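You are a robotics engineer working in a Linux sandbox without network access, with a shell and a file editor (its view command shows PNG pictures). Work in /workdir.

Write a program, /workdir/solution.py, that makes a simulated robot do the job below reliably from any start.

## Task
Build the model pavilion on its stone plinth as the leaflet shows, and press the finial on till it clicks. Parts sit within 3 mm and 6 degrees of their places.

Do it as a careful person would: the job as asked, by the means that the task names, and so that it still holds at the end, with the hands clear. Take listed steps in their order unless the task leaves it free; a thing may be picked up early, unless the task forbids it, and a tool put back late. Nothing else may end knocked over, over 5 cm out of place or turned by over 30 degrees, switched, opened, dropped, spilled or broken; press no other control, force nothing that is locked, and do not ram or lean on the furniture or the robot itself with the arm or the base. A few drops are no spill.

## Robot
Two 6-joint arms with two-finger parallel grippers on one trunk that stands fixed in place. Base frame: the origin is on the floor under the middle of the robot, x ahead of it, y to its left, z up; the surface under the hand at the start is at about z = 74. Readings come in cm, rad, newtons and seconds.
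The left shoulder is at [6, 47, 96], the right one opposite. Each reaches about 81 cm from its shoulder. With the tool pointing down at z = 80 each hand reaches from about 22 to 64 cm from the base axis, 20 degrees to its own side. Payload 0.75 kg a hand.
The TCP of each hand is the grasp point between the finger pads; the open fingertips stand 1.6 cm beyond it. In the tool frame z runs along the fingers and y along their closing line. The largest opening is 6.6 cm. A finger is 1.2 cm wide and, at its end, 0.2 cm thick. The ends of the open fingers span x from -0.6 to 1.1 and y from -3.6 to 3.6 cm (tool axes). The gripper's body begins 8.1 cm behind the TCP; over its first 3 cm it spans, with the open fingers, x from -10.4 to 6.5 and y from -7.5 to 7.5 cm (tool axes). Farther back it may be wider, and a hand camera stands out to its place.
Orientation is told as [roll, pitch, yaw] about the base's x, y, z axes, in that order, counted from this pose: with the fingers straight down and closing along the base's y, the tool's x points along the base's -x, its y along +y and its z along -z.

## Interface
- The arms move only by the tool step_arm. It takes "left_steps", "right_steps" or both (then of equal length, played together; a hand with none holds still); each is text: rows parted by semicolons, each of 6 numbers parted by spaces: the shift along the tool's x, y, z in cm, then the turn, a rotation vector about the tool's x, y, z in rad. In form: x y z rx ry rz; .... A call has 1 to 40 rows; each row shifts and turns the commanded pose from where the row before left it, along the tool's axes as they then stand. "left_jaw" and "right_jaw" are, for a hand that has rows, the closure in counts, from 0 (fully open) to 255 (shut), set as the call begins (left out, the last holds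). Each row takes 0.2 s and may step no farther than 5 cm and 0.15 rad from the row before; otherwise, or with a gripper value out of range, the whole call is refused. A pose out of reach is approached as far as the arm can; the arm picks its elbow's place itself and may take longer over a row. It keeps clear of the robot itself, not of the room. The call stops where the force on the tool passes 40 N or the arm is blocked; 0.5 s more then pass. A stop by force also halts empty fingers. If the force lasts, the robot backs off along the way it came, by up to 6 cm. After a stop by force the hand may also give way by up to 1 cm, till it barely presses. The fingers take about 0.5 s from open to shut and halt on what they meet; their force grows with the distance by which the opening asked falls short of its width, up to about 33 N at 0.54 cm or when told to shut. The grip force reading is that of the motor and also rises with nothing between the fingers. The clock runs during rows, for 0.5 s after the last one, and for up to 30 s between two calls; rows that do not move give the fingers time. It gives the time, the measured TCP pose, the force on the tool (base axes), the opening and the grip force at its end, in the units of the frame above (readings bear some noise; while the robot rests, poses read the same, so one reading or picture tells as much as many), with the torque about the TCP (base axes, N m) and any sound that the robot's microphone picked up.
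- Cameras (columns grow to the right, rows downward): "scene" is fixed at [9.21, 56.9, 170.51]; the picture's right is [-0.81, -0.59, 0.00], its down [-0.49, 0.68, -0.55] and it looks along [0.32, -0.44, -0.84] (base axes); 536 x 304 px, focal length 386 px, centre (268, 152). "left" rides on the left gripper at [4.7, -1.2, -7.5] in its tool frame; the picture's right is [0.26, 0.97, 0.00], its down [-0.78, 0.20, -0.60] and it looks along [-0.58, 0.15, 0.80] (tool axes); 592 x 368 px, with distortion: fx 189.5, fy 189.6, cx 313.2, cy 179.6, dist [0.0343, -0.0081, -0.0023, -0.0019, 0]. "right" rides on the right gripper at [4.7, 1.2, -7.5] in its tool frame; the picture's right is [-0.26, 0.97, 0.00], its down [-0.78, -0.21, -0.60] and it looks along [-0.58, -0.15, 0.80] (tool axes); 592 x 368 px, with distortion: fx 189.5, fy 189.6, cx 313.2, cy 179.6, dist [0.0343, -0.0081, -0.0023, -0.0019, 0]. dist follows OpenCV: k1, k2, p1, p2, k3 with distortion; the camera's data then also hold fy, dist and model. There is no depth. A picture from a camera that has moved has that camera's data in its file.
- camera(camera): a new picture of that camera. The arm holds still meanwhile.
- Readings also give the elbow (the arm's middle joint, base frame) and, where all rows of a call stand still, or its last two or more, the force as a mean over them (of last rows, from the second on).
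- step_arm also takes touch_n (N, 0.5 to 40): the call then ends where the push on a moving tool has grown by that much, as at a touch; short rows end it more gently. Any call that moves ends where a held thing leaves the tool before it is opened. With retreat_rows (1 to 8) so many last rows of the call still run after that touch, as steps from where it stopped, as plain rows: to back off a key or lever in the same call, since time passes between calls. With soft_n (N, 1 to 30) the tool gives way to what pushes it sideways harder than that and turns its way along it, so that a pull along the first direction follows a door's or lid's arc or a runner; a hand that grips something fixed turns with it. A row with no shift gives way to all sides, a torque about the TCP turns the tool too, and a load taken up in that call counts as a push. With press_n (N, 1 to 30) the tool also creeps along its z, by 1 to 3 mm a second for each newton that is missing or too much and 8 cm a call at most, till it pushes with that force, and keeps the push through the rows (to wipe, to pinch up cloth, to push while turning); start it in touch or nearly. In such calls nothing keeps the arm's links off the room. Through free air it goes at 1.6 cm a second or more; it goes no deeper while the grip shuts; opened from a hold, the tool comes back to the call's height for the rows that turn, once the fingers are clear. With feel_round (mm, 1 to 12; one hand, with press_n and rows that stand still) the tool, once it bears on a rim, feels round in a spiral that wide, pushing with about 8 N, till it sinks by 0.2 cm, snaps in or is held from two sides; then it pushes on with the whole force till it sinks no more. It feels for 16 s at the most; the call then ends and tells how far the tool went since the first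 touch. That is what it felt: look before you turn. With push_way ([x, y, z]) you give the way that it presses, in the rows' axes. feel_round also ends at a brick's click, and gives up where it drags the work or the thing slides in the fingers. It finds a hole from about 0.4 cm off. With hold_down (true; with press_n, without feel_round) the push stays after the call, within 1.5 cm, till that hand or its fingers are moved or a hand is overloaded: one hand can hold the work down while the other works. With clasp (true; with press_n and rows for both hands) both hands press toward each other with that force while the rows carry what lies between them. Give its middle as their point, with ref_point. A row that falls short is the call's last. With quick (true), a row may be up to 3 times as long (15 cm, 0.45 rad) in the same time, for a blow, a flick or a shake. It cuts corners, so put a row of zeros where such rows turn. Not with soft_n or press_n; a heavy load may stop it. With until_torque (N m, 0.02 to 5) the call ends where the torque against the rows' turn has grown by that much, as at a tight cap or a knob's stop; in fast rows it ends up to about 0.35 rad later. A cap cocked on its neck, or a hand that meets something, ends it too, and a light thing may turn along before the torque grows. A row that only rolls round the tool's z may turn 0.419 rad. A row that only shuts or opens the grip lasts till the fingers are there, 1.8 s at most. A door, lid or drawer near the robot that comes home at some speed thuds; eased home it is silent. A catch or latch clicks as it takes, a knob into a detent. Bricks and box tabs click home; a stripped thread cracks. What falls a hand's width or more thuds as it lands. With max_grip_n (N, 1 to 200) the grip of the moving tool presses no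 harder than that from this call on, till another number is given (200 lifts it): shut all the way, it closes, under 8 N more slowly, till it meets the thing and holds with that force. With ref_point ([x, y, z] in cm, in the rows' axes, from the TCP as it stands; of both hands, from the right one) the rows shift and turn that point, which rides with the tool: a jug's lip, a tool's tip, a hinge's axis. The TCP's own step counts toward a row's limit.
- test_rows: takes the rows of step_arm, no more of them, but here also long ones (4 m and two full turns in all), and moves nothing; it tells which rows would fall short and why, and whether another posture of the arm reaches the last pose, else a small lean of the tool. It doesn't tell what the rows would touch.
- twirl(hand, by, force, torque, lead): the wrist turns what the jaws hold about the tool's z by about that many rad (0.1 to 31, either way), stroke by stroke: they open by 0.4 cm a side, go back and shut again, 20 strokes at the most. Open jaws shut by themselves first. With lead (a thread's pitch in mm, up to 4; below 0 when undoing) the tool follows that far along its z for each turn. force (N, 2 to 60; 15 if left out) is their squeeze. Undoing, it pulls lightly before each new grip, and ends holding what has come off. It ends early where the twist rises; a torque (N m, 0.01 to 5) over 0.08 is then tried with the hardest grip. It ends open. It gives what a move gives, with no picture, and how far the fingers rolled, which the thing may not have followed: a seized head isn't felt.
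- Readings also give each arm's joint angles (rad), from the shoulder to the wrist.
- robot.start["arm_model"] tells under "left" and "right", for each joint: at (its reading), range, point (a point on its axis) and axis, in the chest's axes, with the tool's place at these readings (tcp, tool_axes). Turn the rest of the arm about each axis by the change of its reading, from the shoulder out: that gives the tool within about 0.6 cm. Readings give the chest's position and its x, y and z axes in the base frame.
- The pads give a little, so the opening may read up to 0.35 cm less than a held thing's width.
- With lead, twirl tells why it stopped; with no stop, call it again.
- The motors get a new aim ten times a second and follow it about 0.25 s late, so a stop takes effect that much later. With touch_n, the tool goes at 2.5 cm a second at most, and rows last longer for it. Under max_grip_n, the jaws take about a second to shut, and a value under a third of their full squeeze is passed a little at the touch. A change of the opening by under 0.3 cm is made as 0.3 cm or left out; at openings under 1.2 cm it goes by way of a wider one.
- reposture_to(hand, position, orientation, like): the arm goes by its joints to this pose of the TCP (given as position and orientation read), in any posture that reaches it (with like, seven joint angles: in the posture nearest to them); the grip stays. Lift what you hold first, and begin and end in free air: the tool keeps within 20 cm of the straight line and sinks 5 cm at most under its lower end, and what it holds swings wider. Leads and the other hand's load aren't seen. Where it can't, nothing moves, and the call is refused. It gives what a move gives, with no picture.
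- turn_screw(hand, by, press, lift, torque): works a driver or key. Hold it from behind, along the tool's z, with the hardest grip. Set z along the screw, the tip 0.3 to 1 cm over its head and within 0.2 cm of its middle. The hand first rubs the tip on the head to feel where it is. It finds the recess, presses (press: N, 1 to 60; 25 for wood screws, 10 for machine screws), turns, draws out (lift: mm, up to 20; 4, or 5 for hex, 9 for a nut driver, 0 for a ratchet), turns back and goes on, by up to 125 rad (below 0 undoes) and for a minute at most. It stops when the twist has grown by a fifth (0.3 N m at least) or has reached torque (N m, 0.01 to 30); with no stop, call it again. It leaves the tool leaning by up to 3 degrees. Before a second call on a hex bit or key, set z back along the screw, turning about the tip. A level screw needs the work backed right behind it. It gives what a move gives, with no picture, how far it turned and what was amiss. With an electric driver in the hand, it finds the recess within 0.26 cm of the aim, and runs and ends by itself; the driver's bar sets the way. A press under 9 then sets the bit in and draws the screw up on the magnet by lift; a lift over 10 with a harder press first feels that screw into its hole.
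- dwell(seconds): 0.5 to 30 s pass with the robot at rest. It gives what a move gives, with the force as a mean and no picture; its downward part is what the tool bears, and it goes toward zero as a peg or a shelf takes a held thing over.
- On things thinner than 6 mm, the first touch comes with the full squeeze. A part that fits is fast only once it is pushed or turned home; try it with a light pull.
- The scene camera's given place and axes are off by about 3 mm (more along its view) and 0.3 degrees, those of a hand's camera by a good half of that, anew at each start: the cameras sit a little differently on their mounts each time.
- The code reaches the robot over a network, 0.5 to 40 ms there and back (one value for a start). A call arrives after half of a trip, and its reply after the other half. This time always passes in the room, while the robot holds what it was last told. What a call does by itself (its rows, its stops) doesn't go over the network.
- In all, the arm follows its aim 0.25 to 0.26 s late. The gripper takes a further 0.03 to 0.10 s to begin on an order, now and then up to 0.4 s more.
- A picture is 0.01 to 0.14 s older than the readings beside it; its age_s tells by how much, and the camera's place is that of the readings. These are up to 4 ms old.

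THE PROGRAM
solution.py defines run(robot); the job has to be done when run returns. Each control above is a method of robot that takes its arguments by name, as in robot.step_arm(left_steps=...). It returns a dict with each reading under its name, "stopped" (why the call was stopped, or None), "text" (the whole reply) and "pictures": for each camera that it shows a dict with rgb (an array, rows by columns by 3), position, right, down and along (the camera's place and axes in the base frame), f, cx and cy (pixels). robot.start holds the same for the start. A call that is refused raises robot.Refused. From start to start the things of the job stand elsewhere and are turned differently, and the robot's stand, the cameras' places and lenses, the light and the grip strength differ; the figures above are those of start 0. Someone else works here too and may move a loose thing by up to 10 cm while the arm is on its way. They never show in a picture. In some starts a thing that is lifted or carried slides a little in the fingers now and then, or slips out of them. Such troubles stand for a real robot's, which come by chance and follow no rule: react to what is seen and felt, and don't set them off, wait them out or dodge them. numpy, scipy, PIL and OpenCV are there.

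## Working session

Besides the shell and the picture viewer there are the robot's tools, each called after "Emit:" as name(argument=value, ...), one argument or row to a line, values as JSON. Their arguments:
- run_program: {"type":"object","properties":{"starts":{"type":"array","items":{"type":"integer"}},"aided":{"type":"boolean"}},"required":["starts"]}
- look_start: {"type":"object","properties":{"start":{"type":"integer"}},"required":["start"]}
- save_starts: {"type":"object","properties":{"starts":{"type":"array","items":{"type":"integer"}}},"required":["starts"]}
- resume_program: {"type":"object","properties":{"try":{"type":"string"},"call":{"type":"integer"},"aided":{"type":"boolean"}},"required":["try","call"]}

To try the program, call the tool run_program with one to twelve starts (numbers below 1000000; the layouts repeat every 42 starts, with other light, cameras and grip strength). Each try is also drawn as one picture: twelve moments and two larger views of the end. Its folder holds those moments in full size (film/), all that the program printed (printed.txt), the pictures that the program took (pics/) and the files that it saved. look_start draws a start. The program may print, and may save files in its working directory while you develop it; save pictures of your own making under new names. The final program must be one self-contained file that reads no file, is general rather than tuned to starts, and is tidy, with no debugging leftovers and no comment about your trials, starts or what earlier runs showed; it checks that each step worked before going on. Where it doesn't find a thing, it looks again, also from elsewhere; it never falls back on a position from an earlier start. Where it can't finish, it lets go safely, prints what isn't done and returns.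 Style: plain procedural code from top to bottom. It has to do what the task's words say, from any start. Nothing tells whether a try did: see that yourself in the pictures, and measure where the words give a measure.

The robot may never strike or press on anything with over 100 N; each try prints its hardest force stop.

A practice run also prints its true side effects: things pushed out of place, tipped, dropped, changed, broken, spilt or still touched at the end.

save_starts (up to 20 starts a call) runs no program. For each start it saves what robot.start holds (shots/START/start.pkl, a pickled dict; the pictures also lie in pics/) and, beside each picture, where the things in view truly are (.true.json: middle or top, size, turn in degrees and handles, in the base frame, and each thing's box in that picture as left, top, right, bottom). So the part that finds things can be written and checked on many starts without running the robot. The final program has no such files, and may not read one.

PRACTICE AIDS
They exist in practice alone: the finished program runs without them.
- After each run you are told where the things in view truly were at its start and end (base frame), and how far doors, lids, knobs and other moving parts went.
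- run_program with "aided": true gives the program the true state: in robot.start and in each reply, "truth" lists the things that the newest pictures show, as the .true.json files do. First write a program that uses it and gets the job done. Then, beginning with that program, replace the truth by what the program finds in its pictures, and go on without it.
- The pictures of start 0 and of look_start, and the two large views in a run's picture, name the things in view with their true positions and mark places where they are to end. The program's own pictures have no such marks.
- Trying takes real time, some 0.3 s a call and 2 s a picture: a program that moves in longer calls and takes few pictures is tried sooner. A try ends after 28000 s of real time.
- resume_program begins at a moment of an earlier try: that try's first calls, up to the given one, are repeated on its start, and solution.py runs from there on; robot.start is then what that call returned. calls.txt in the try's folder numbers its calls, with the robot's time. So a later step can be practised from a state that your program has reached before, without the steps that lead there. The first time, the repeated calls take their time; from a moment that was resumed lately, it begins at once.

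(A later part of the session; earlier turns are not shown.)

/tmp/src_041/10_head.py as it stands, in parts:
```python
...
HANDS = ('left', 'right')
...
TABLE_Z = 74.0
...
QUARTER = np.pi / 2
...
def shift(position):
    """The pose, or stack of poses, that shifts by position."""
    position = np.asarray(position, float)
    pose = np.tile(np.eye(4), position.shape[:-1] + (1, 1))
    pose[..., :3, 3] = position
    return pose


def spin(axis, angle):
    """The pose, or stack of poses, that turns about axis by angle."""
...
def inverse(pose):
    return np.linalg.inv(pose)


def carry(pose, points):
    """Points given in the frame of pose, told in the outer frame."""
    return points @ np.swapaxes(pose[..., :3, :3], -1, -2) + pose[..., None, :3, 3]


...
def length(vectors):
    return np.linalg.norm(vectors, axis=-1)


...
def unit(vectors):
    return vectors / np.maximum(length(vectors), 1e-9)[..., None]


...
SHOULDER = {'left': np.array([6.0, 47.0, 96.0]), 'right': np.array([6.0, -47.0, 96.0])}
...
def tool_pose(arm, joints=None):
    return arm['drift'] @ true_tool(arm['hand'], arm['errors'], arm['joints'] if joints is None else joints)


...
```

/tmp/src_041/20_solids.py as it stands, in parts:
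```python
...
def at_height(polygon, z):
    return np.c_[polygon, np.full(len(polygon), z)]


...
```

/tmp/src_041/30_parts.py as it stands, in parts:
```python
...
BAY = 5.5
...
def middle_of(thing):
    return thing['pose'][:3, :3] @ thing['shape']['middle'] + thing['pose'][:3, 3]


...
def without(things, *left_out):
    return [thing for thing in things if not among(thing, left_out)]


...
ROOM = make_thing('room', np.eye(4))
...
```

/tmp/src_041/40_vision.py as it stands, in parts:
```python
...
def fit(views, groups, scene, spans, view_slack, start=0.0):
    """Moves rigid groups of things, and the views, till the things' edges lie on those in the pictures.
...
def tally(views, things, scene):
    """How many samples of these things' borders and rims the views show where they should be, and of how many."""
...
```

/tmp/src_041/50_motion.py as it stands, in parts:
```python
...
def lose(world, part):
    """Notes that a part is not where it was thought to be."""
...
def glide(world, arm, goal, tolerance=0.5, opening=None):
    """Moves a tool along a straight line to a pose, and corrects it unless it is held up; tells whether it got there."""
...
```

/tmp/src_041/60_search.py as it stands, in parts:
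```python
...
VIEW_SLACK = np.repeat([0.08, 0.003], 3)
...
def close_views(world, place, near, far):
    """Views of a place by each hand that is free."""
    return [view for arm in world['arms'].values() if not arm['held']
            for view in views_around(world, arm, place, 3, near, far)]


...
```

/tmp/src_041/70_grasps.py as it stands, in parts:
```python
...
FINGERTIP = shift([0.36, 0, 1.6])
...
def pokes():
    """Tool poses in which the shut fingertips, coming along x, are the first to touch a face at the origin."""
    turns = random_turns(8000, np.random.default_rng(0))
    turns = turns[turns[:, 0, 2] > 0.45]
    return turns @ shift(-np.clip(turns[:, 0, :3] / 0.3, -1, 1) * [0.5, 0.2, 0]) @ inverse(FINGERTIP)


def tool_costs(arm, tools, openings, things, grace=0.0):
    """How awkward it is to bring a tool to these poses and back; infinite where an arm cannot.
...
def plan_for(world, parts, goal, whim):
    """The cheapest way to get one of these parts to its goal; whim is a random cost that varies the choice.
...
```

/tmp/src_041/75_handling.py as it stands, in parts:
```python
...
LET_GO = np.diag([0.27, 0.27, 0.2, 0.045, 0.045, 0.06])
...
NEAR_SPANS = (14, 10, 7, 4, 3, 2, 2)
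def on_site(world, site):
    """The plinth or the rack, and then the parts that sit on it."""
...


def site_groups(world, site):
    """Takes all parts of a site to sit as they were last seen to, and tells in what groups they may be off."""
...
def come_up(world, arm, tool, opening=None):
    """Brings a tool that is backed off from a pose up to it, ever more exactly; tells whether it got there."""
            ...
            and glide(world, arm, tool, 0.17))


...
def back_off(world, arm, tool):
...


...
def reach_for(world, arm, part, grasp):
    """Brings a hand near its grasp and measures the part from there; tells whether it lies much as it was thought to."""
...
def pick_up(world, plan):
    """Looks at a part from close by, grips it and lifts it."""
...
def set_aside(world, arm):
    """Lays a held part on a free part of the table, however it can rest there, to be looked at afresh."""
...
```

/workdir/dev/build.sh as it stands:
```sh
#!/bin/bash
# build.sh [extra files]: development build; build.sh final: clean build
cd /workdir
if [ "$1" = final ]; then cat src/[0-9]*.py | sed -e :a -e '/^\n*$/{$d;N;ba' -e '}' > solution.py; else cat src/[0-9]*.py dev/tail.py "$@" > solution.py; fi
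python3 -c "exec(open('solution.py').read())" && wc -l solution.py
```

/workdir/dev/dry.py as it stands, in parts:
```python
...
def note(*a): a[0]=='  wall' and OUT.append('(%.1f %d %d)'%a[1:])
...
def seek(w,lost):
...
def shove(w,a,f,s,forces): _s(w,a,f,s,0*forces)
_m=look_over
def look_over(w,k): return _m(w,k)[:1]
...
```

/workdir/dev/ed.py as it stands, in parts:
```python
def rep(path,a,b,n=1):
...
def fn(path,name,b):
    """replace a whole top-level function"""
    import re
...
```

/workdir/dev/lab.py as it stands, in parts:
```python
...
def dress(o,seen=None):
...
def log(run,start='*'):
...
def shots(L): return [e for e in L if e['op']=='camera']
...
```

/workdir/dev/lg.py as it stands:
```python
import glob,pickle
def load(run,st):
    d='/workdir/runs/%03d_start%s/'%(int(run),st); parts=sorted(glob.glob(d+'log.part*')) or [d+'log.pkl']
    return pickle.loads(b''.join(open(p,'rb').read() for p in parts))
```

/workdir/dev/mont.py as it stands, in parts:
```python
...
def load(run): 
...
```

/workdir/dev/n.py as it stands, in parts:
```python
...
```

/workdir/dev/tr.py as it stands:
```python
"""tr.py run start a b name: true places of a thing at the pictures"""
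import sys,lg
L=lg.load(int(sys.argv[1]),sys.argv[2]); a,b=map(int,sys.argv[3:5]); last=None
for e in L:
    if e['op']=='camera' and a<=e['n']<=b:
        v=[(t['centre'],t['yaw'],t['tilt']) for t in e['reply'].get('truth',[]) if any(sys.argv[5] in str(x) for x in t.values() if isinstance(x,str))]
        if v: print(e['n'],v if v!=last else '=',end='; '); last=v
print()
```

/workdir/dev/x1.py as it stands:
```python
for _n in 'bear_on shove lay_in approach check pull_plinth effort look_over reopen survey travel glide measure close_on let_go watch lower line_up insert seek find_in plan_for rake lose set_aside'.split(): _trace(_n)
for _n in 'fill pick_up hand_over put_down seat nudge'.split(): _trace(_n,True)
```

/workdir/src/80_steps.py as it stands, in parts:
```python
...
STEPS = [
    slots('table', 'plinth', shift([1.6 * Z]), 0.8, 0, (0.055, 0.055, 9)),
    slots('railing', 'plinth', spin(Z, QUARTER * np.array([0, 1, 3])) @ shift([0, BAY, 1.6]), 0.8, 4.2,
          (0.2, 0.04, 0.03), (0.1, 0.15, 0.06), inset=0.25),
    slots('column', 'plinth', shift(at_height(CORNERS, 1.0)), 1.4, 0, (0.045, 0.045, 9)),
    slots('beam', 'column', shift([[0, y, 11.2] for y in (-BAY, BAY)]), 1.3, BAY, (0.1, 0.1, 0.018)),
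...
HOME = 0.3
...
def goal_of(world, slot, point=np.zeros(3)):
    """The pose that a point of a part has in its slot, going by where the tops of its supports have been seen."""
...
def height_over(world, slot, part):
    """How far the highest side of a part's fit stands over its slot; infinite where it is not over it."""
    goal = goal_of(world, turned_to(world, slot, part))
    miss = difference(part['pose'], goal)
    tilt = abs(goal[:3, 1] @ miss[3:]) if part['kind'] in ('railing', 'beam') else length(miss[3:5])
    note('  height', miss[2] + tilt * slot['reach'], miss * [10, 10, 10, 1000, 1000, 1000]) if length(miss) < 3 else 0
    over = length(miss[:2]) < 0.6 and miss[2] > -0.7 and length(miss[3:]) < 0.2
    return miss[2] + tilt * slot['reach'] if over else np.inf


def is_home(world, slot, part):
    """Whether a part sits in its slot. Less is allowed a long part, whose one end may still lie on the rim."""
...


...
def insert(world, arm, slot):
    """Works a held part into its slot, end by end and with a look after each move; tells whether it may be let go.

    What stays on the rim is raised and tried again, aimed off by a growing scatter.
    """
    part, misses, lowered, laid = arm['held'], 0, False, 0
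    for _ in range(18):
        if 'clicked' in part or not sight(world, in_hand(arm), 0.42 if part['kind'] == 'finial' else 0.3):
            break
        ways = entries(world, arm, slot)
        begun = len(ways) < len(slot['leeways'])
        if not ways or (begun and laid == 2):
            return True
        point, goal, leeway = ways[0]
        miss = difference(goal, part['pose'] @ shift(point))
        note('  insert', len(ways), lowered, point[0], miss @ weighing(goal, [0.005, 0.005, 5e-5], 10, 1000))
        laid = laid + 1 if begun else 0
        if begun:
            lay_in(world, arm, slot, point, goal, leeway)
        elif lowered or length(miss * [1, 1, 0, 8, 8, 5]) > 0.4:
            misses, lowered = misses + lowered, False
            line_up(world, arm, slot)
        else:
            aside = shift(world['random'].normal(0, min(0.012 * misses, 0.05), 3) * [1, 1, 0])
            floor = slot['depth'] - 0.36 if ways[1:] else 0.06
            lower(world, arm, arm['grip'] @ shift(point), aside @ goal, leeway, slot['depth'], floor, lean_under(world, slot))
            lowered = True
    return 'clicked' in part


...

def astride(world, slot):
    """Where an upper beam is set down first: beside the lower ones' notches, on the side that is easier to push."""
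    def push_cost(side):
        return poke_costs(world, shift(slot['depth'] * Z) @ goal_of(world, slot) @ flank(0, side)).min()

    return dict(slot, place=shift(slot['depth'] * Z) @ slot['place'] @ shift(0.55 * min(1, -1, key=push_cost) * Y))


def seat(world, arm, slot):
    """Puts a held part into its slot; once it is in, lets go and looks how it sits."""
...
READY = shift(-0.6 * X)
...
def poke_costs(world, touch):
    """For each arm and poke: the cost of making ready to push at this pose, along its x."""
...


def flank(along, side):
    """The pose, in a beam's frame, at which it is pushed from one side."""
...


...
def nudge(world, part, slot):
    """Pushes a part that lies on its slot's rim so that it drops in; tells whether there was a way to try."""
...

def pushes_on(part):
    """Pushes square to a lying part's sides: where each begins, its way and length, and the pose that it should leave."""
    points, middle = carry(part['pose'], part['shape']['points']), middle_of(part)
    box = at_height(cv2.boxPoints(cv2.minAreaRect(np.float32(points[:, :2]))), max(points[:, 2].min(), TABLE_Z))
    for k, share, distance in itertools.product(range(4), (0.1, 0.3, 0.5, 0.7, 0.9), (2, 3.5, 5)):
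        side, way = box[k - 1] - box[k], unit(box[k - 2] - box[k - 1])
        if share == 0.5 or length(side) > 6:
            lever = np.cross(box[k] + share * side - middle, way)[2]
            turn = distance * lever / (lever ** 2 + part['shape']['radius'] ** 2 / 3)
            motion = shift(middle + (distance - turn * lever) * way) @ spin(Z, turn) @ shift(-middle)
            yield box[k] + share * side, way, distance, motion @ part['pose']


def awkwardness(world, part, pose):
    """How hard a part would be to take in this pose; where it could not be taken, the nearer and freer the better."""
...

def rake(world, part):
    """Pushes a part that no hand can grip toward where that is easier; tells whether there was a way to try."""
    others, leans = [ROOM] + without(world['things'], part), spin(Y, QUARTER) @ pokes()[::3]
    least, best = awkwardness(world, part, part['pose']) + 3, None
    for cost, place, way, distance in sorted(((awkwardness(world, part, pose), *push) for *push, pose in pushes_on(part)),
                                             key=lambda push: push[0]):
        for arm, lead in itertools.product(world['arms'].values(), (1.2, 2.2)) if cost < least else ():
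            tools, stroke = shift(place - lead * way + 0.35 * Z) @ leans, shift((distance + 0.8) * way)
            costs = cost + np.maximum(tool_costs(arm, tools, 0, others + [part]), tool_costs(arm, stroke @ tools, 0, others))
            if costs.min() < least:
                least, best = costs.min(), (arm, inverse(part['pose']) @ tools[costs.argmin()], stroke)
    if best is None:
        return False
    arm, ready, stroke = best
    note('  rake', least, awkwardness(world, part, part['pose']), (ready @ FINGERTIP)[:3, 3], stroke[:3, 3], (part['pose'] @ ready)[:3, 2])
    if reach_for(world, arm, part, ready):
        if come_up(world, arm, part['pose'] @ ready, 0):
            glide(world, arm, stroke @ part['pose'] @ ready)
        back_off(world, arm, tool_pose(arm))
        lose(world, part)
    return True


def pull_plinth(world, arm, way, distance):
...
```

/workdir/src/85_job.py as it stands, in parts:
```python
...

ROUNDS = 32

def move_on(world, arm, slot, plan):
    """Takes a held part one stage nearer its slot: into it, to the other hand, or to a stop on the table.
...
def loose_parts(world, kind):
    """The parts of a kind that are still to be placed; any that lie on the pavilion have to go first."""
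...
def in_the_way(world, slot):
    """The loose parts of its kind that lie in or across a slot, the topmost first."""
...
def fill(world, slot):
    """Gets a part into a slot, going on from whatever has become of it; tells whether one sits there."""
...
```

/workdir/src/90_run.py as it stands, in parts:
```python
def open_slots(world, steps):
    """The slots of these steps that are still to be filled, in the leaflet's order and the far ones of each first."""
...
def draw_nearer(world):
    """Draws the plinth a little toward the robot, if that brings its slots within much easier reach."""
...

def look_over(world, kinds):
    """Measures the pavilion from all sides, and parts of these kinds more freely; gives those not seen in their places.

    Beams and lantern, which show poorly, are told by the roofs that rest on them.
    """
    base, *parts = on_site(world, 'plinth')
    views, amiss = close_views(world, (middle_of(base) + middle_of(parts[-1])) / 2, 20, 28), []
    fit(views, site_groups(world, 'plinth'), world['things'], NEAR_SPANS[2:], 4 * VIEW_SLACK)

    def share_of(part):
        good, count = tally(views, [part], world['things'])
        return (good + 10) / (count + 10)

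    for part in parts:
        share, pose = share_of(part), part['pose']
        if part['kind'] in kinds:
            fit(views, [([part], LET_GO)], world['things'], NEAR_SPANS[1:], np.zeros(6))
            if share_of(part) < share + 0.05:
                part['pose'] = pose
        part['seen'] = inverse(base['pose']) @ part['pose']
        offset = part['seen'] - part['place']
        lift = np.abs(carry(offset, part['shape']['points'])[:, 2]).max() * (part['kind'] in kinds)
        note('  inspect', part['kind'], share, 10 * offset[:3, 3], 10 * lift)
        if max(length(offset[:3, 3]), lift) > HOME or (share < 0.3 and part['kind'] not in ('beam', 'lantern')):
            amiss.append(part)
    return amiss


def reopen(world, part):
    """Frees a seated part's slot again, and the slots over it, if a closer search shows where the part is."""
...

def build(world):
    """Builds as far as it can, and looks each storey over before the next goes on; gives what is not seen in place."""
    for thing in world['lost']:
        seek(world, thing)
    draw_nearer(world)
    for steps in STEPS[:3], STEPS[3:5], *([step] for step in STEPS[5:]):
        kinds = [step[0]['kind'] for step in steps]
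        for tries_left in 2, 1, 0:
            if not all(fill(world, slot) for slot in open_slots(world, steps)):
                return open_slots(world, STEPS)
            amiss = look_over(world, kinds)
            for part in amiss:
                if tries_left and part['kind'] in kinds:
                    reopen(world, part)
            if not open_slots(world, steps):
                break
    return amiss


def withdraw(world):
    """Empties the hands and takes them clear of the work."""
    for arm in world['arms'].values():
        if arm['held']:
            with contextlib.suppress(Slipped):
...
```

```bash
cd /workdir/dev; sed -n '/^def glide/,/^def joint_effects/p' ../src/50_motion.py; cat res.py; cat > /tmp/e.py <<'E'
from ed import *
fn(80,'pushes_on','''def strokes_on(part):
    """Ways to shift a lying part: the fingertips' start, their stroke, how far they are pressed down, and the pose left.

    They push square to its sides or, pressed on the top of a flat part, drag it toward a shoulder.
    """
    points, middle = carry(part['pose'], part['shape']['points']), middle_of(part)
    box = at_height(cv2.boxPoints(cv2.minAreaRect(np.float32(points[:, :2]))), max(points[:, 2].min(), TABLE_Z) + 0.35)

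    def pose_after(place, way, distance):
        lever = np.cross(place - middle, way)[2]
        turn = distance * lever / (lever ** 2 + part['shape']['radius'] ** 2 / 3)
        return shift(middle + (distance - turn * lever) * way) @ spin(Z, turn) @ shift(-middle) @ part['pose']

    for k, distance in itertools.product(range(4), (2, 3.5, 5)):
        side, inward, height = box[k - 1] - box[k], unit(box[k - 2] - box[k - 1]), np.ptp(points[:, 2])
        for share, lead in itertools.product((0.1, 0.3, 0.5, 0.7, 0.9) if length(side) > 6 else (0.5,), (1.2, 2.2)):
            place = box[k] + share * side
            yield place - lead * inward, (distance + 0.8) * inward, 0, pose_after(place, inward, distance)
        for shoulder in SHOULDER.values() if height < 1.9 else ():
            place = box[k] + side / 2 + 1.2 * inward + height * Z
            way = unit((shoulder - place) * [1, 1, 0])
            yield place, distance * way, 1.2, pose_after(place, way, 0.8 * distance)
''')
fn(80,'rake','''def rake(world, part):
    """Shifts a part that no hand can grip toward where that is easier; tells whether there was a way to try."""
    others, leans = [ROOM] + without(world['things'], part), spin(Y, QUARTER) @ pokes()[::3]
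    present, least, best = awkwardness(world, part, part['pose']), np.inf, None
    ways = [(awkwardness(world, part, pose) + world['random'].uniform(0, 0.5), *way) for *way, pose in strokes_on(part)]
    for cost, start, stroke, depth in sorted(ways, key=lambda way: way[0]):
        for arm in world['arms'].values() if cost < min(least, present + 0.25) else ():
            tools = shift(start) @ leans
            costs = cost + np.maximum(tool_costs(arm, tools, 0, others + [part]), tool_costs(arm, shift(stroke) @ tools, 0, others))
            if costs.min() < least:
                least, best = costs.min(), (arm, inverse(part['pose']) @ tools[costs.argmin()], stroke, depth)
    if best is None:
        return False
    arm, ready, stroke, depth = best
    note('  rake', least, present, (ready @ FINGERTIP)[:3, 3], stroke, depth, (part['pose'] @ ready)[:3, 2])
    if reach_for(world, arm, part, ready):
        if come_up(world, arm, part['pose'] @ ready, 0):
            for share in 0, 1:
                glide(world, arm, shift(share * stroke - depth * Z) @ part['pose'] @ ready, 0.5 + 2 * depth)
        back_off(world, arm, tool_pose(arm))
        lose(world, part)
    return True
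''')
fn(80,'astride','''def astride(world, slot):
    """Where an upper beam is set down first: beside the lower ones' notches.

    That is on their inner side if it can be pushed from there, since a load on the outer side tips them up.
    """
    inner = min(1, -1, key=lambda side: length((slot['place'] @ shift(side * Y))[:2, 3]))
    handy = poke_costs(world, shift(slot['depth'] * Z) @ goal_of(world, slot) @ flank(0, inner)).min() < 1.2
    return dict(slot, place=shift(slot['depth'] * Z) @ slot['place'] @ shift(0.55 * (inner if handy else -inner) * Y))
''')
rep(80,'''    over = length(miss[:2]) < 0.6 and miss[2] > -0.7 and length(miss[3:]) < 0.2
''','''    swung = abs(miss[5]) * BAY * (part['kind'] == 'beam')
    over = length(miss[:2]) + swung < 0.6 and miss[2] > -0.7 and length(miss[3:]) < 0.2
''')
fn(90,'look_over','''def look_over(world, kinds):
    """Measures the pavilion from all sides, and parts of these kinds more freely; gives those not seen in their places.

    Once covered, beams and lantern show poorly, and are told by the roofs that rest on them.
    """
    base, *parts = on_site(world, 'plinth')
    views, amiss = close_views(world, (middle_of(base) + middle_of([base, *parts][-1])) / 2, 20, 28), []
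    fit(views, site_groups(world, 'plinth'), world['things'], NEAR_SPANS[2:], 4 * VIEW_SLACK)

    def share_of(part):
        good, count = tally(views, [part], world['things'])
        return (good + 10) / (count + 10)

    for part in parts:
        fresh, share, pose = part['kind'] in kinds, share_of(part), part['pose']
        if fresh:
            fit(views, [([part], LET_GO)], world['things'], NEAR_SPANS[1:], np.zeros(6))
            if share_of(part) < share + 0.05:
                part['pose'] = pose
        part['seen'] = inverse(base['pose']) @ part['pose']
        offset = part['seen'] - part['place']
        lift = np.abs(carry(offset, part['shape']['points'])[:, 2]).max() * fresh
        note('  inspect', part['kind'], share, 10 * offset[:3, 3], 10 * lift)
        if (fresh or part['kind'] not in ('beam', 'lantern')) and (share < 0.3 or max(length(offset[:3, 3]), lift) > HOME):
            amiss.append(part)
    return amiss
''')
fn(90,'build','''def build(world):
    """Builds as far as it can; gives what is not seen in place.

    A storey is looked over when it is done, and when one of its parts will not go in.
    """
    for thing in world['lost']:
        seek(world, thing)
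    draw_nearer(world)
    for steps in STEPS[:3], STEPS[3:5], *([step] for step in STEPS[5:]):
        kinds, repairs = [step[0]['kind'] for step in steps], 0
        for attempt in range(6):
            all(fill(world, slot, attempt) for slot in open_slots(world, steps))
            amiss = look_over(world, kinds)
            faulty = [part for part in amiss if part['kind'] in kinds and repairs < 2]
            repairs += bool(faulty)
            for part in faulty:
                reopen(world, part)
            if not open_slots(world, steps):
                break
        else:
            return amiss + open_slots(world, STEPS)
    return amiss
''')
fn(85,'fill','''def fill(world, slot, attempt):
    """Gets a part into a slot, going on from whatever has become of it; tells whether one sits there."""
    kind, place, plan = slot['kind'], slot['place'], None
    for count in range(2 * ROUNDS):
        for thing in world['lost']:
            if thing['kind'] in (kind, 'plinth') and not (seek(world, thing) or seek(world, thing)):
                return False
        holders, parts = [arm for arm in world['arms'].values() if arm['held']], loose_parts(world, kind)
        for part in parts:
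            if not holders and is_home(world, slot, part):
                part.update(site='plinth', place=place, seen=place, pose=world['plinth']['pose'] @ place)
                return True
        with contextlib.suppress(Slipped):
            if holders and plan:
                move_on(world, holders[0], slot, plan)
            elif holders:
                set_aside(world, holders[0])
            elif count >= ROUNDS:
                break
            elif not any(nudge(world, part, slot) for part in parts):
                plan = plan_for(world, in_the_way(world, slot)[:1] or parts, goal_of(world, slot), 0.2 * count + attempt)
                if np.isfinite(plan['cost']):
                    pick_up(world, plan)
                elif not rake(world, plan['part']):
                    lose(world, plan['part'])
                    break
    return False
''')
rep(85,"ROUNDS = 32","ROUNDS = 9")
E
python3 -c "import sys; sys.path.insert(0,'.'); exec(open('/tmp/e.py').read())"; python3 res.py 042 86 831 400; grep -n "^821\|^831\|^ 831" ../runs/042_start86/calls.txt | cut -c1-100
```

```text
def glide(world, arm, goal, tolerance=0.5, opening=None):
    """Moves a tool along a straight line to a pose, and corrects it unless it is held up; tells whether it got there."""
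    friction = friction_of(arm)
    for _ in range(6):
        here = tool_pose(arm)
        step = difference(goal, here)
        count = int(max(length(step[:3]) / 0.6, length(step[3:]) / 0.05)) + 1
        path = joints_for(arm, np.array([nudged(here, step * (k + 1) / count) for k in range(count)]))
        lead = arm['sag'] + np.clip((path[-1] - arm['joints']) / 0.002, -1, 1) * arm['lag']
        if not play(world, arm, forward(path + lead), 1, opening):
            return False
        miss = length(difference(goal, tool_pose(arm)) * [1, 1, 1, 5, 5, 5])
        if miss < tolerance:
            break
        if arm['force'] > 24 or length((forward(arm['joints'] + arm['sag']) - forward(arm['joints']))[:3, 3]) > 3.5:
            ease_off(world, arm, friction)
            break
    return miss < tolerance + 0.2


def joint_effects(arm, frame):
"""res.py run start n [calls]: builds a solution that goes on from the fill that began, or the picture taken, at call n"""
import sys,pickle,zlib,base64,os
run,st,n=map(int,sys.argv[1:4]); L=__import__('lg').load(run,st)
S=[e['state'] for e in L if e['op']=='snap' and e['name'] in('fill','end') and e['n']==n]+[(e['world'],()) for e in L if e['op']=='camera' and e['n']==n]
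open('/workdir/dev/x3.py','w').write('''
def trial(robot):
    world,_=_resume(robot,%r); _F[2]=%s
    print([s['kind'] for s in build(world)]); withdraw(world)
'''%(base64.b64encode(zlib.compress(pickle.dumps(S[0]))),(sys.argv[4:]+[9999])[0]))
os.system('/workdir/dev/build.sh dev/x1.py dev/x3.py')
2395 solution.py
821:821 1149.6 s camera
831:831 1179.7 s camera
```

```bash
cd /workdir/dev; cat > /tmp/e.py <<'E'
from ed import *
rep(90,'''    base, *parts = on_site(world, 'plinth')
    views, amiss = close_views(world, (middle_of(base) + middle_of([base, *parts][-1])) / 2, 20, 28), []
''','''    base, parts = world['plinth'], on_site(world, 'plinth')[1:]
    if not parts:
        return []
    views, amiss = close_views(world, (middle_of(base) + middle_of(parts[-1])) / 2, 20, 28), []
''')
E
python3 -c "import sys; sys.path.insert(0,'.'); exec(open('/tmp/e.py').read())"; python3 res.py 042 86 834 330
```

```text
2397 solution.py
```

Emit:
resume_program(
  try="042_start86",
  call=834,
  aided=true,
)

```text
start 86: the program ran to its end; ended at 1970 s after 331 calls; force stops 0; side effects: pv big roof is still touched; picture: runs/043_start86/film.png
truly, at the start (base frame, cm): 
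truly, at the end (base frame, cm): stone plinth middle [46.2, -0.8, 75.2], turned -89.0 degrees; pavilion column middle [41.7, 4.6, 80.7], turned -121.0 degrees; pavilion column middle [41.9, -6.4, 80.7], turned -14.0 degrees; pavilion railing middle [47.4, -6.3, 77.7], turned -179.0 degrees; pavilion railing middle [47.1, 4.7, 77.7], turned 1.0 degrees; model table middle [47.3, -0.8, 77.5], turned 143.0 degrees; pavilion beam middle [41.8, -1.0, 85.9], turned -89.0 degrees; pavilion beam middle [47.5, -6.4, 85.9], turned 1.0 degrees; pavilion beam middle [47.2, 4.6, 85.9], turned -179.0 degrees; large pavilion roof middle [47.5, -0.9, 89.9], turned -89.0 degrees; pavilion lantern middle [49.0, -44.6, 75.9], turned -165.0 degrees; small pavilion roof middle [37.7, -29.6, 76.7], turned -9.0 degrees; roof finial middle [61.7, -43.9, 75.1], turned 101.0 degrees; parts holder middle [35.1, 24.8, 74.9], turned -84.0 degrees; leaflet middle [81.2, -13.0, 87.3], turned -84.0 degrees
RuntimeError('slot takes too long') (2349, 'f')
calls 331 pictures 73 cpu 65 real 688
```

```bash
cd /workdir/dev; python3 s.py 043; python3 n.py 043 86 0 400 ' rake|plan_for' | cut -c1-150 | tail -22;  python3 tr.py 043 86 0 400 beam | tr ';' '\n' | grep -v '=' | grep -o '^ *[0-9]* \|(\[[67][0-9].[0-9], [123][^)]*)' | tr '\n' ' '
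```

```text
86| be24:LkLkLkLkphwv.n !kp
0 plan_for[0] [1] -> plan(inf left beam@[74.8 23.4 75.4]) 3.0s
0 plan_for[0] [1] -> plan(0.25 right large roof@[ 54.5 -26. 74. ]) 0.1s
0 plan_for[0] [1] -> plan(0.15 right lantern@[ 49.1 -44.4 74. ]) 0.1s
0 plan_for[0] [1] -> plan(0.21 right small roof@[ 37.7 -29.5 74. ]) 0.3s
0 plan_for[0] [1] -> plan(0.51 right finial@[ 62.1 -45.6 75.1]) 0.3s
0 plan_for[0] [1] -> plan(inf left beam@[74.8 23.4 75.4]) 0.5s
0 plan_for[0] [1] -> plan(0.25 right large roof@[ 54.5 -26. 74. ]) 0.1s
0 plan_for[0] [1] -> plan(0.15 right lantern@[ 49.1 -44.4 74. ]) 0.1s
0 plan_for[0] [1] -> plan(0.21 right small roof@[ 37.7 -29.5 74. ]) 0.3s
0 plan_for[0] [1] -> plan(0.51 right finial@[ 62.1 -45.6 75.1]) 0.3s
24 plan_for[24] [1] 0.00 -> plan(inf left beam@[74.8 23.4 75.4]) 0.5s
24  rake 28.20 28.28 [ 6.45 0.27 -0.90] [-4.85 1.20 0. ] 1.2 [ 0.86 0.16 -0.46]
56 plan_for[56] [1] 0.20 -> plan(inf left beam@[74.8 23.4 75.4]) 0.5s
56  rake 28.43 28.28 [ 6.45 0.27 -0.90] [-3.33 -3.72 0. ] 1.2 [ 0.86 0.16 -0.46]
87 plan_for[87] [1] 0.40 -> plan(inf left beam@[73.6 23.1 74.1]) 0.5s
87  rake 27.72 27.97 [-6.45 0.05 2.41] [-4.84 1.24 0. ] 1.2 [ 0.86 0.16 -0.46]
119 plan_for[119] [1] 0.60 -> plan(inf left beam@[73.7 23. 74.1]) 0.5s
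119  rake 20.56 27.92 [-6.45 0.45 2.29] [-3.31 -3.74 0. ] 1.2 [ 0.86 0.16 -0.46]
154 plan_for[154] [1] 0.80 -> plan(11.64 left beam@[69.2 20.7 74.8]) 0.4s
265 plan_for[265] [1] 0.00 -> plan(0.25 right large roof@[ 54.5 -26. 74. ]) 0.1s
274 STOP stopped in row 6 (right hand): the held thing left the tool; the commanded pose is now the measured one []
309 plan_for[309] [1] 0.20 -> plan(0.27 right large roof@[ 54.6 -26. 74. ]) 0.1s
3  ([74.9, 23.3, 74.7], -90.0, 180)  69  ([73.7, 22.9, 74.8], -91.0, 90)  135  ([70.0, 20.7, 74.8], -74.0, 90)  166   182   188   191   207   217   222   240   285   302   305   309   313   327    
```

```bash
cd /workdir/dev; cat > /tmp/e.py <<'E'
from ed import *
rep(80,"yield place, distance * way, 1.2, pose_after","yield place - 0.3 * way, distance * way, 1.6, pose_after")
E
python3 -c "import sys; sys.path.insert(0,'.'); exec(open('/tmp/e.py').read())"; python3 - <<'E'
import lg,numpy as np
L=lg.load('043','86')
for e in L:
    if e['op']=='step_arm' and (28<=e['n']<=35 or 60<=e['n']<=66):
        h='left' if 'left_steps' in e['kw'] else 'right'; r=e['reply']
        print(e['n'],h,r[h+'_position'],r[h+'_ft_force'])
E
python3 res.py 042 86 834 130
```

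```text
28 left [68.59, 28.56, 79.62] [-6.7, 2.7, 5.0]
30 left [70.49, 29.09, 79.25] [-8.9, 4.7, 3.6]
31 left [72.39, 29.36, 78.34] [-9.9, 2.9, 5.2]
32 left [73.97, 29.69, 77.35] [-9.0, 2.3, 5.3]
33 left [74.33, 29.67, 77.06] [-6.9, 3.3, 8.4]
34 left [68.99, 30.8, 75.78] [9.2, -2.7, -6.8]
35 left [67.22, 30.37, 76.73] [8.5, -3.9, -6.4]
60 left [70.61, 28.78, 79.14] [-9.3, 3.8, 4.1]
61 left [72.43, 29.24, 78.42] [-10.0, 4.0, 4.3]
62 left [74.07, 29.76, 77.53] [-10.7, 3.8, 5.0]
63 left [74.45, 29.73, 77.06] [-7.4, 3.9, 7.0]
64 left [70.6, 26.36, 75.76] [11.1, -4.5, -5.3]
65 left [68.72, 25.59, 76.66] [10.0, -5.2, -6.5]
66 left [65.5, 24.94, 79.02] [8.2, -4.5, -4.5]
2397 solution.py
```

Emit:
resume_program(
  try="042_start86",
  call=834,
  aided=true,
)

```text
start 86: the program ran to its end; ended at 1450 s after 131 calls; force stops 0; side effects: none; picture: runs/044_start86/film.png
truly, at the start (base frame, cm): 
truly, at the end (base frame, cm): stone plinth middle [46.2, -0.8, 75.2], turned -89.0 degrees; pavilion column middle [52.9, -6.2, 80.7], turned -17.0 degrees; pavilion column middle [41.7, 4.5, 80.7], turned -121.0 degrees; pavilion column middle [41.9, -6.4, 80.7], turned -14.0 degrees; pavilion column middle [52.7, 4.8, 80.7], turned -164.0 degrees; pavilion railing middle [47.4, -6.3, 77.7], turned -179.0 degrees; pavilion railing middle [52.8, -0.7, 77.7], turned -89.0 degrees; pavilion railing middle [47.1, 4.7, 77.7], turned 1.0 degrees; model table middle [47.3, -0.8, 77.5], turned 143.0 degrees; pavilion beam middle [52.8, -0.7, 85.9], turned 91.0 degrees; pavilion beam middle [41.8, -1.0, 85.9], turned -89.0 degrees; pavilion beam middle [47.5, -6.8, 86.5], turned 2.0 degrees; pavilion beam middle [47.2, 4.6, 85.9], turned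 -179.0 degrees; large pavilion roof middle [54.5, -26.1, 76.6], turned -92.0 degrees; pavilion lantern middle [49.0, -44.6, 75.9], turned -165.0 degrees; small pavilion roof middle [37.7, -29.6, 76.7], turned -9.0 degrees
RuntimeError('slot takes too long') (2349, 'f')
calls 131 pictures 30 cpu 23 real 268
```

```bash
cd /workdir/dev; python3 s.py 044; python3 n.py 044 86 10 400 ' rake|plan_for' | cut -c1-150 | tail -22;  python3 tr.py 044 86 0 400 beam | tr ';' '\n' | grep -v '=' | grep -o '^ *[0-9]* \|(\[[67][0-9].[0-9], [123][^)]*)' | tr '\n' ' '
```

```text
86| Lkphwvv.
24 plan_for[24] [1] 0.00 -> plan(inf left beam@[74.8 23.4 75.4]) 0.5s
24  rake 28.29 28.28 [ 6.38 0.56 -0.90] [-4.85 1.20 0. ] 1.6 [ 0.86 0.16 -0.46]
57 plan_for[57] [1] 0.20 -> plan(2.43 left beam@[69.9 24.3 75.4]) 0.1s
3  ([74.9, 23.3, 74.7], -90.0, 180)  40  ([69.9, 24.2, 74.7], -66.0, 180)  69   88   93   96   105   117   123   128    
```

```bash
cd /workdir/dev; python3 n.py 044 86 90 400 'insert |height|nudge|check' | cut -c1-150 | tail; python3 tr.py 044 86 100 400 beam | tr ';' '\n' | grep -v '=' | cut -c1-200; python3 - <<'E'
exec(open('lab.py').read())
L=log('044','86'); w=dress([s for s in shots(L) if s['n']==88][0]['world'])
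for slot in STEPS[4]:
  for side in 1,-1:
    print((goal_of(w,slot)@shift(side*.55*Y))[:3,3], poke_costs(w, shift(slot['depth'] * Z) @ goal_of(w, slot) @ flank(0, side)).min(1))
print([(t['kind'],t['pose'][:3,3]) for t in w['things'] if t['kind']=='beam'])
E
```

```text
94  insert 2 False -5.5 [ -1.20 -15.77 -18.22 5.14 1.01 0.73]
97  insert 2 False -5.5 [ -0.32 -0.14 -14.87 3.19 -5.77 1.92]
106  insert 1 True 5.5 [ 1.12 -0.52 -9.52 3.18 3.56 -10.53]
118  insert 1 True 5.5 [ 0.03 0.40 -4.65 12.66 -15.51 -1.42 ]
129 check[127] beam@[47.5 -6.6 87.3] beam@ -> None 0.9s
129  height 0.69 [ 0.08 -4.35 6.89 -82.35 -1.45 8.52 ]
131 f:2349 < anchor:773 < travel:837 < g:2376 < nudge:2015 < g:2376 < <genexpr>:2179 < fill:2179 < g:2376 < <genexpr>:2286 < build:2286 < trial:2397 <
105 [([52.8, -0.7, 85.9], 91.0, 0), ([41.8, -1.0, 85.9], -89.0, 0), ([47.5, -6.9, 87.2], 2.0, 177), ([47.2, 4.6, 85.9], -179.0, 180)]
 117 [([52.9, -0.6, 85.9], 91.0, 1), ([41.9, -1.0, 85.9], -89.0, 0), ([47.6, -6.8, 86.8], 2.0, 178), ([47.3, 4.7, 85.9], -178.0, 180)]
 123 [([53.0, -0.7, 86.0], 91.0, 2), ([42.0, -1.0, 85.9], -89.0, 1), ([47.7, -6.8, 86.7], 2.0, 178), ([47.4, 4.6, 86.0], -178.0, 178)]
 128 [([52.8, -0.7, 85.9], 91.0, 0), ([41.8, -1.0, 85.9], -89.0, 0), ([47.5, -6.8, 86.5], 2.0, 175), ([47.2, 4.6, 85.9], -179.0, 180)]
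 
[47.183  4.242 86.592] [inf inf]
[47.156  5.342 86.592] [0.137   inf]
[47.436 -6.745 86.597] [  inf 0.002]
[47.41  -5.645 86.597] [0.007   inf]
[('beam', array([52.821, -0.547, 85.191])), ('beam', array([47.188,  4.764, 86.581])), ('beam', array([41.776, -0.849, 85.203])), ('beam', array([47.695, -8.458, 93.37 ]))]
```

```bash
cd /workdir/dev; cat > /tmp/e.py <<'E'
from ed import *
fn(80,'poke_costs','''def poke_costs(world, touch):
    """For each arm and poke: the cost of making ready to push at this pose, along its x."""
    things = [ROOM] + without(world['things'], *(arm['held'] for arm in world['arms'].values()))
    return np.array([tool_costs(world['arms'][hand], touch @ READY @ pokes(), 0, things) for hand in HANDS])
''')
E
python3 -c "import sys; sys.path.insert(0,'.'); exec(open('/tmp/e.py').read())"; python3 n.py 042 138 960 1250 'insert |measure|grip' | cut -c1-150 | sed 's/\(\.[0-9]\)[0-9]/\1/g' | paste - - | head -30; python3 tr.py 042 138 960 1250 "small" | tr ';' '\n' | grep -v '=' | cut -c1-200 | paste - - -;  python3 - <<'E'
import lg,numpy as np
L=lg.load('042','133')
n=[e['n'] for e in L if 'reply' in e and e['reply'].get('stopped')][0]
for e in L:
    if e['op']=='step_arm' and n-2<=e['n']<=n+2:
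        h='left' if 'left_steps' in e['kw'] else 'right'; r=e['reply']
        print(e['n'],h,e['kw'].get(h+'_jaw'),r[h+'_position'],r[h+'_ft_force'],r[h+'_width'],r[h+'_grasp_force'],r['stopped'])
E
```

```text
964 measure[963] -> [0.8 1. ] 0.1s	964  grip [ -0.8 0.0 0.2 9.0 -12.5 0.6]
970 measure[968] -> [0.6 0.4 1. ] 3.6s	970  insert 1 False 0. [ 1.4 -1.0 -15.9 4.3 -5.5 -3.0]
987 measure[985] -> [0.6 0.3 1. ] 4.8s	987  insert 1 True 0. [ 1.2 0.2 -7.9 19.9 -27.3 23.3]
995 measure[993] -> [0.6 0.3 1. ] 4.3s	995  insert 1 False 0. [ 2.9 -0.5 -8.7 -2.9 5.6 5.5]
1020 measure[1018] -> [0.5 0.2 1. ] 4.4s	1020  insert 1 True 0. [ 0.6 -0.4 -7.3 13.3 21.0 21.2]
1028 measure[1026] -> [0.5 0.3 1. ] 4.6s	1028  insert 1 False 0. [ -2.1 0.1 -10.6 -0.9 10.1 -15.2]
1041 measure[1039] -> [0.5 0.3 0.8] 4.5s	1041  insert 1 True 0. [ -4.5 1.3 -7.5 4.3 49.9 -14.7]
1049 measure[1047] -> [0.6 0.4 1. ] 3.6s	1049  insert 1 False 0. [ 3.8 -0.4 -11.7 6.3 -41.2 4.8]
1052 measure[1050] -> [0.6 0.3 1. ] 4.4s	1052  insert 1 False 0. [ -0.0 1.5 -12.2 1.5 -2.3 4.3]
1067 measure[1065] -> [0.6 0.3 1. ] 4.7s	1067  insert 1 True 0. [ 2.2 -0.9 -9.4 -13.1 -13.0 10.4]
1070 measure[1068] -> [0.5 0.3 1. ] 4.1s	1070  insert 1 False 0. [ 0.3 0.3 -8.6 12.1 -6.7 -0.6]
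1095 measure[1093] -> [0.5 0.4 1. ] 3.4s	1095  insert 1 True 0. [-4.0 -0.2 -7.0 -0.3 58.2 4.8]
1101 measure[1099] -> [0.6 0.3 1. ] 5.2s	1101  insert 1 False 0. [ 2.4 0.8 -10.9 10.8 -14.0 9.9]
1123 measure[1121] -> [0.5 0.3 1. ] 5.1s	1123  insert 1 True 0. [ 3.5 -1.0 -8.3 2.7 6.0 25.7]
1126 measure[1124] -> [0.3 0.3 1. ] 4.2s	1126  insert 1 False 0. [ 0.1 0.3 -8.2 2.6 -7.5 18.0]
1149 measure[1147] -> [0.5 0.3 1. ] 4.6s	1149  insert 1 True 0. [-2.9 0.6 -9.2 -7.1 3.9 3.4]
1157 measure[1155] -> [0.5 0.3 1. ] 4.7s	1157  insert 1 False 0. [ -0.3 -5.9 -12.6 -11.4 4.1 -14.2]
1161 measure[1159] -> [0.6 0.3 1. ] 4.6s	1161  insert 1 False 0. [ -0.4 0.2 -12.6 8.0 -1.3 5.0]
1184 measure[1182] -> [0.5 0.4 1. ] 4.1s	1184  insert 1 True 0. [ 1.3 0.5 -9.1 7.8 -1.8 11.5]
1193 measure[1192] -> [0.9 1. ] 0.1s	1193  grip [ 0.3 -0.1 0.3 1.2 9.3 -2.3]
1199 measure[1197] -> [0.7 0.6 1. ] 1.6s	1199  insert 1 False 0. [ -4.1 0.9 -15.6 8.6 1.9 -17.6]
1203 measure[1201] -> [0.7 0.6 1. ] 1.7s	1203  insert 1 False 0. [ 0.7 -1.4 -15.3 -5.8 -1.7 4.3]
1219 measure[1217] -> [0.6 0.7 0.8] 0.9s	1224 measure[1222] -> [0.8 0.7 0.7] 1.0s
964 [([49.1, 4.0, 100.8], -2.0, 2)]	 969 [([49.2, 4.1, 97.6], -2.0, 1)]	 986 [([49.1, 4.0, 96.8], -3.0, 1)]
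 994 [([49.1, 4.0, 96.8], -1.0, 3)]	 1019 [([49.1, 3.7, 96.7], -2.0, 4)]	 1027 [([49.0, 3.6, 96.9], 0.0, 3)]
 1040 [([49.0, 3.8, 96.8], -1.0, 2)]	 1048 [([49.1, 4.1, 97.1], -2.0, 0)]	 1051 [([48.9, 3.9, 97.1], -2.0, 2)]
 1066 [([49.1, 4.0, 96.8], -2.0, 2)]	 1069 [([49.0, 3.8, 96.7], -1.0, 3)]	 1094 [([49.1, 3.7, 96.7], -2.0, 4)]
 1100 [([49.0, 4.0, 97.0], -2.0, 1)]	 1122 [([49.1, 4.0, 96.7], -2.0, 3)]	 1125 [([49.0, 3.6, 96.7], -1.0, 3)]
 1148 [([49.0, 3.5, 96.8], 0.0, 3)]	 1156 [([49.6, 3.8, 97.1], -1.0, 3)]	 1160 [([49.0, 3.8, 97.1], -2.0, 2)]
 1183 [([49.0, 3.8, 96.7], -1.0, 2)]	 1193 [([49.0, 3.6, 101.6], 0.0, 3)]	 1198 [([49.0, 3.7, 97.7], -1.0, 0)]
 1202 [([49.2, 4.1, 97.6], -2.0, 0)]	 1218 [([48.9, 4.0, 96.1], -2.0, 0)]	 1219 [([49.0, 4.1, 96.1], -2.0, 0)]
 1223 [([49.1, 4.1, 96.1], -2.0, 0)]	 	
130 right None [41.05, -17.58, 77.35] [10.2, 11.6, -0.1] 2.34 33.3 None
131 right None [41.04, -17.58, 77.35] [0.5, 1.0, -0.2] 2.34 32.8 None
132 right 151 [41.19, -17.76, 77.39] [1.0, 0.2, 0.5] 3.01 0.1 stopped in row 1 (right hand): the force on the tool passed its limit at 40 N (the readings are from after the stop); the commanded pose is now the measured one
133 right None [40.92, -17.81, 79.79] [2.4, 1.6, -3.1] 3.01 0.0 None
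134 right None [40.83, -17.57, 84.09] [2.5, 1.1, -4.2] 3.01 0.0 None
```

```bash
cd /workdir/dev; cat > /tmp/e.py <<'E'
from ed import *
rep(80,'''        elif lowered or length(miss * [1, 1, 0, 8, 8, 5]) > 0.4:
''','''        elif lowered and misses == 4:
            break
        elif lowered or length(miss * [1, 1, 0, 8, 8, 5]) > 0.4:
''')
E
python3 -c "import sys; sys.path.insert(0,'.'); exec(open('/tmp/e.py').read())"; python3 dry.py 16 2>&1 | tail -3 | cut -c1-400; ./build.sh dev/x1.py; cp -r ../src /tmp/src_045
```

```text
    if pre: pre(*a)
            ~~~^^^^
TypeError: <lambda>() takes 2 positional arguments but 3 were given
2396 solution.py
```

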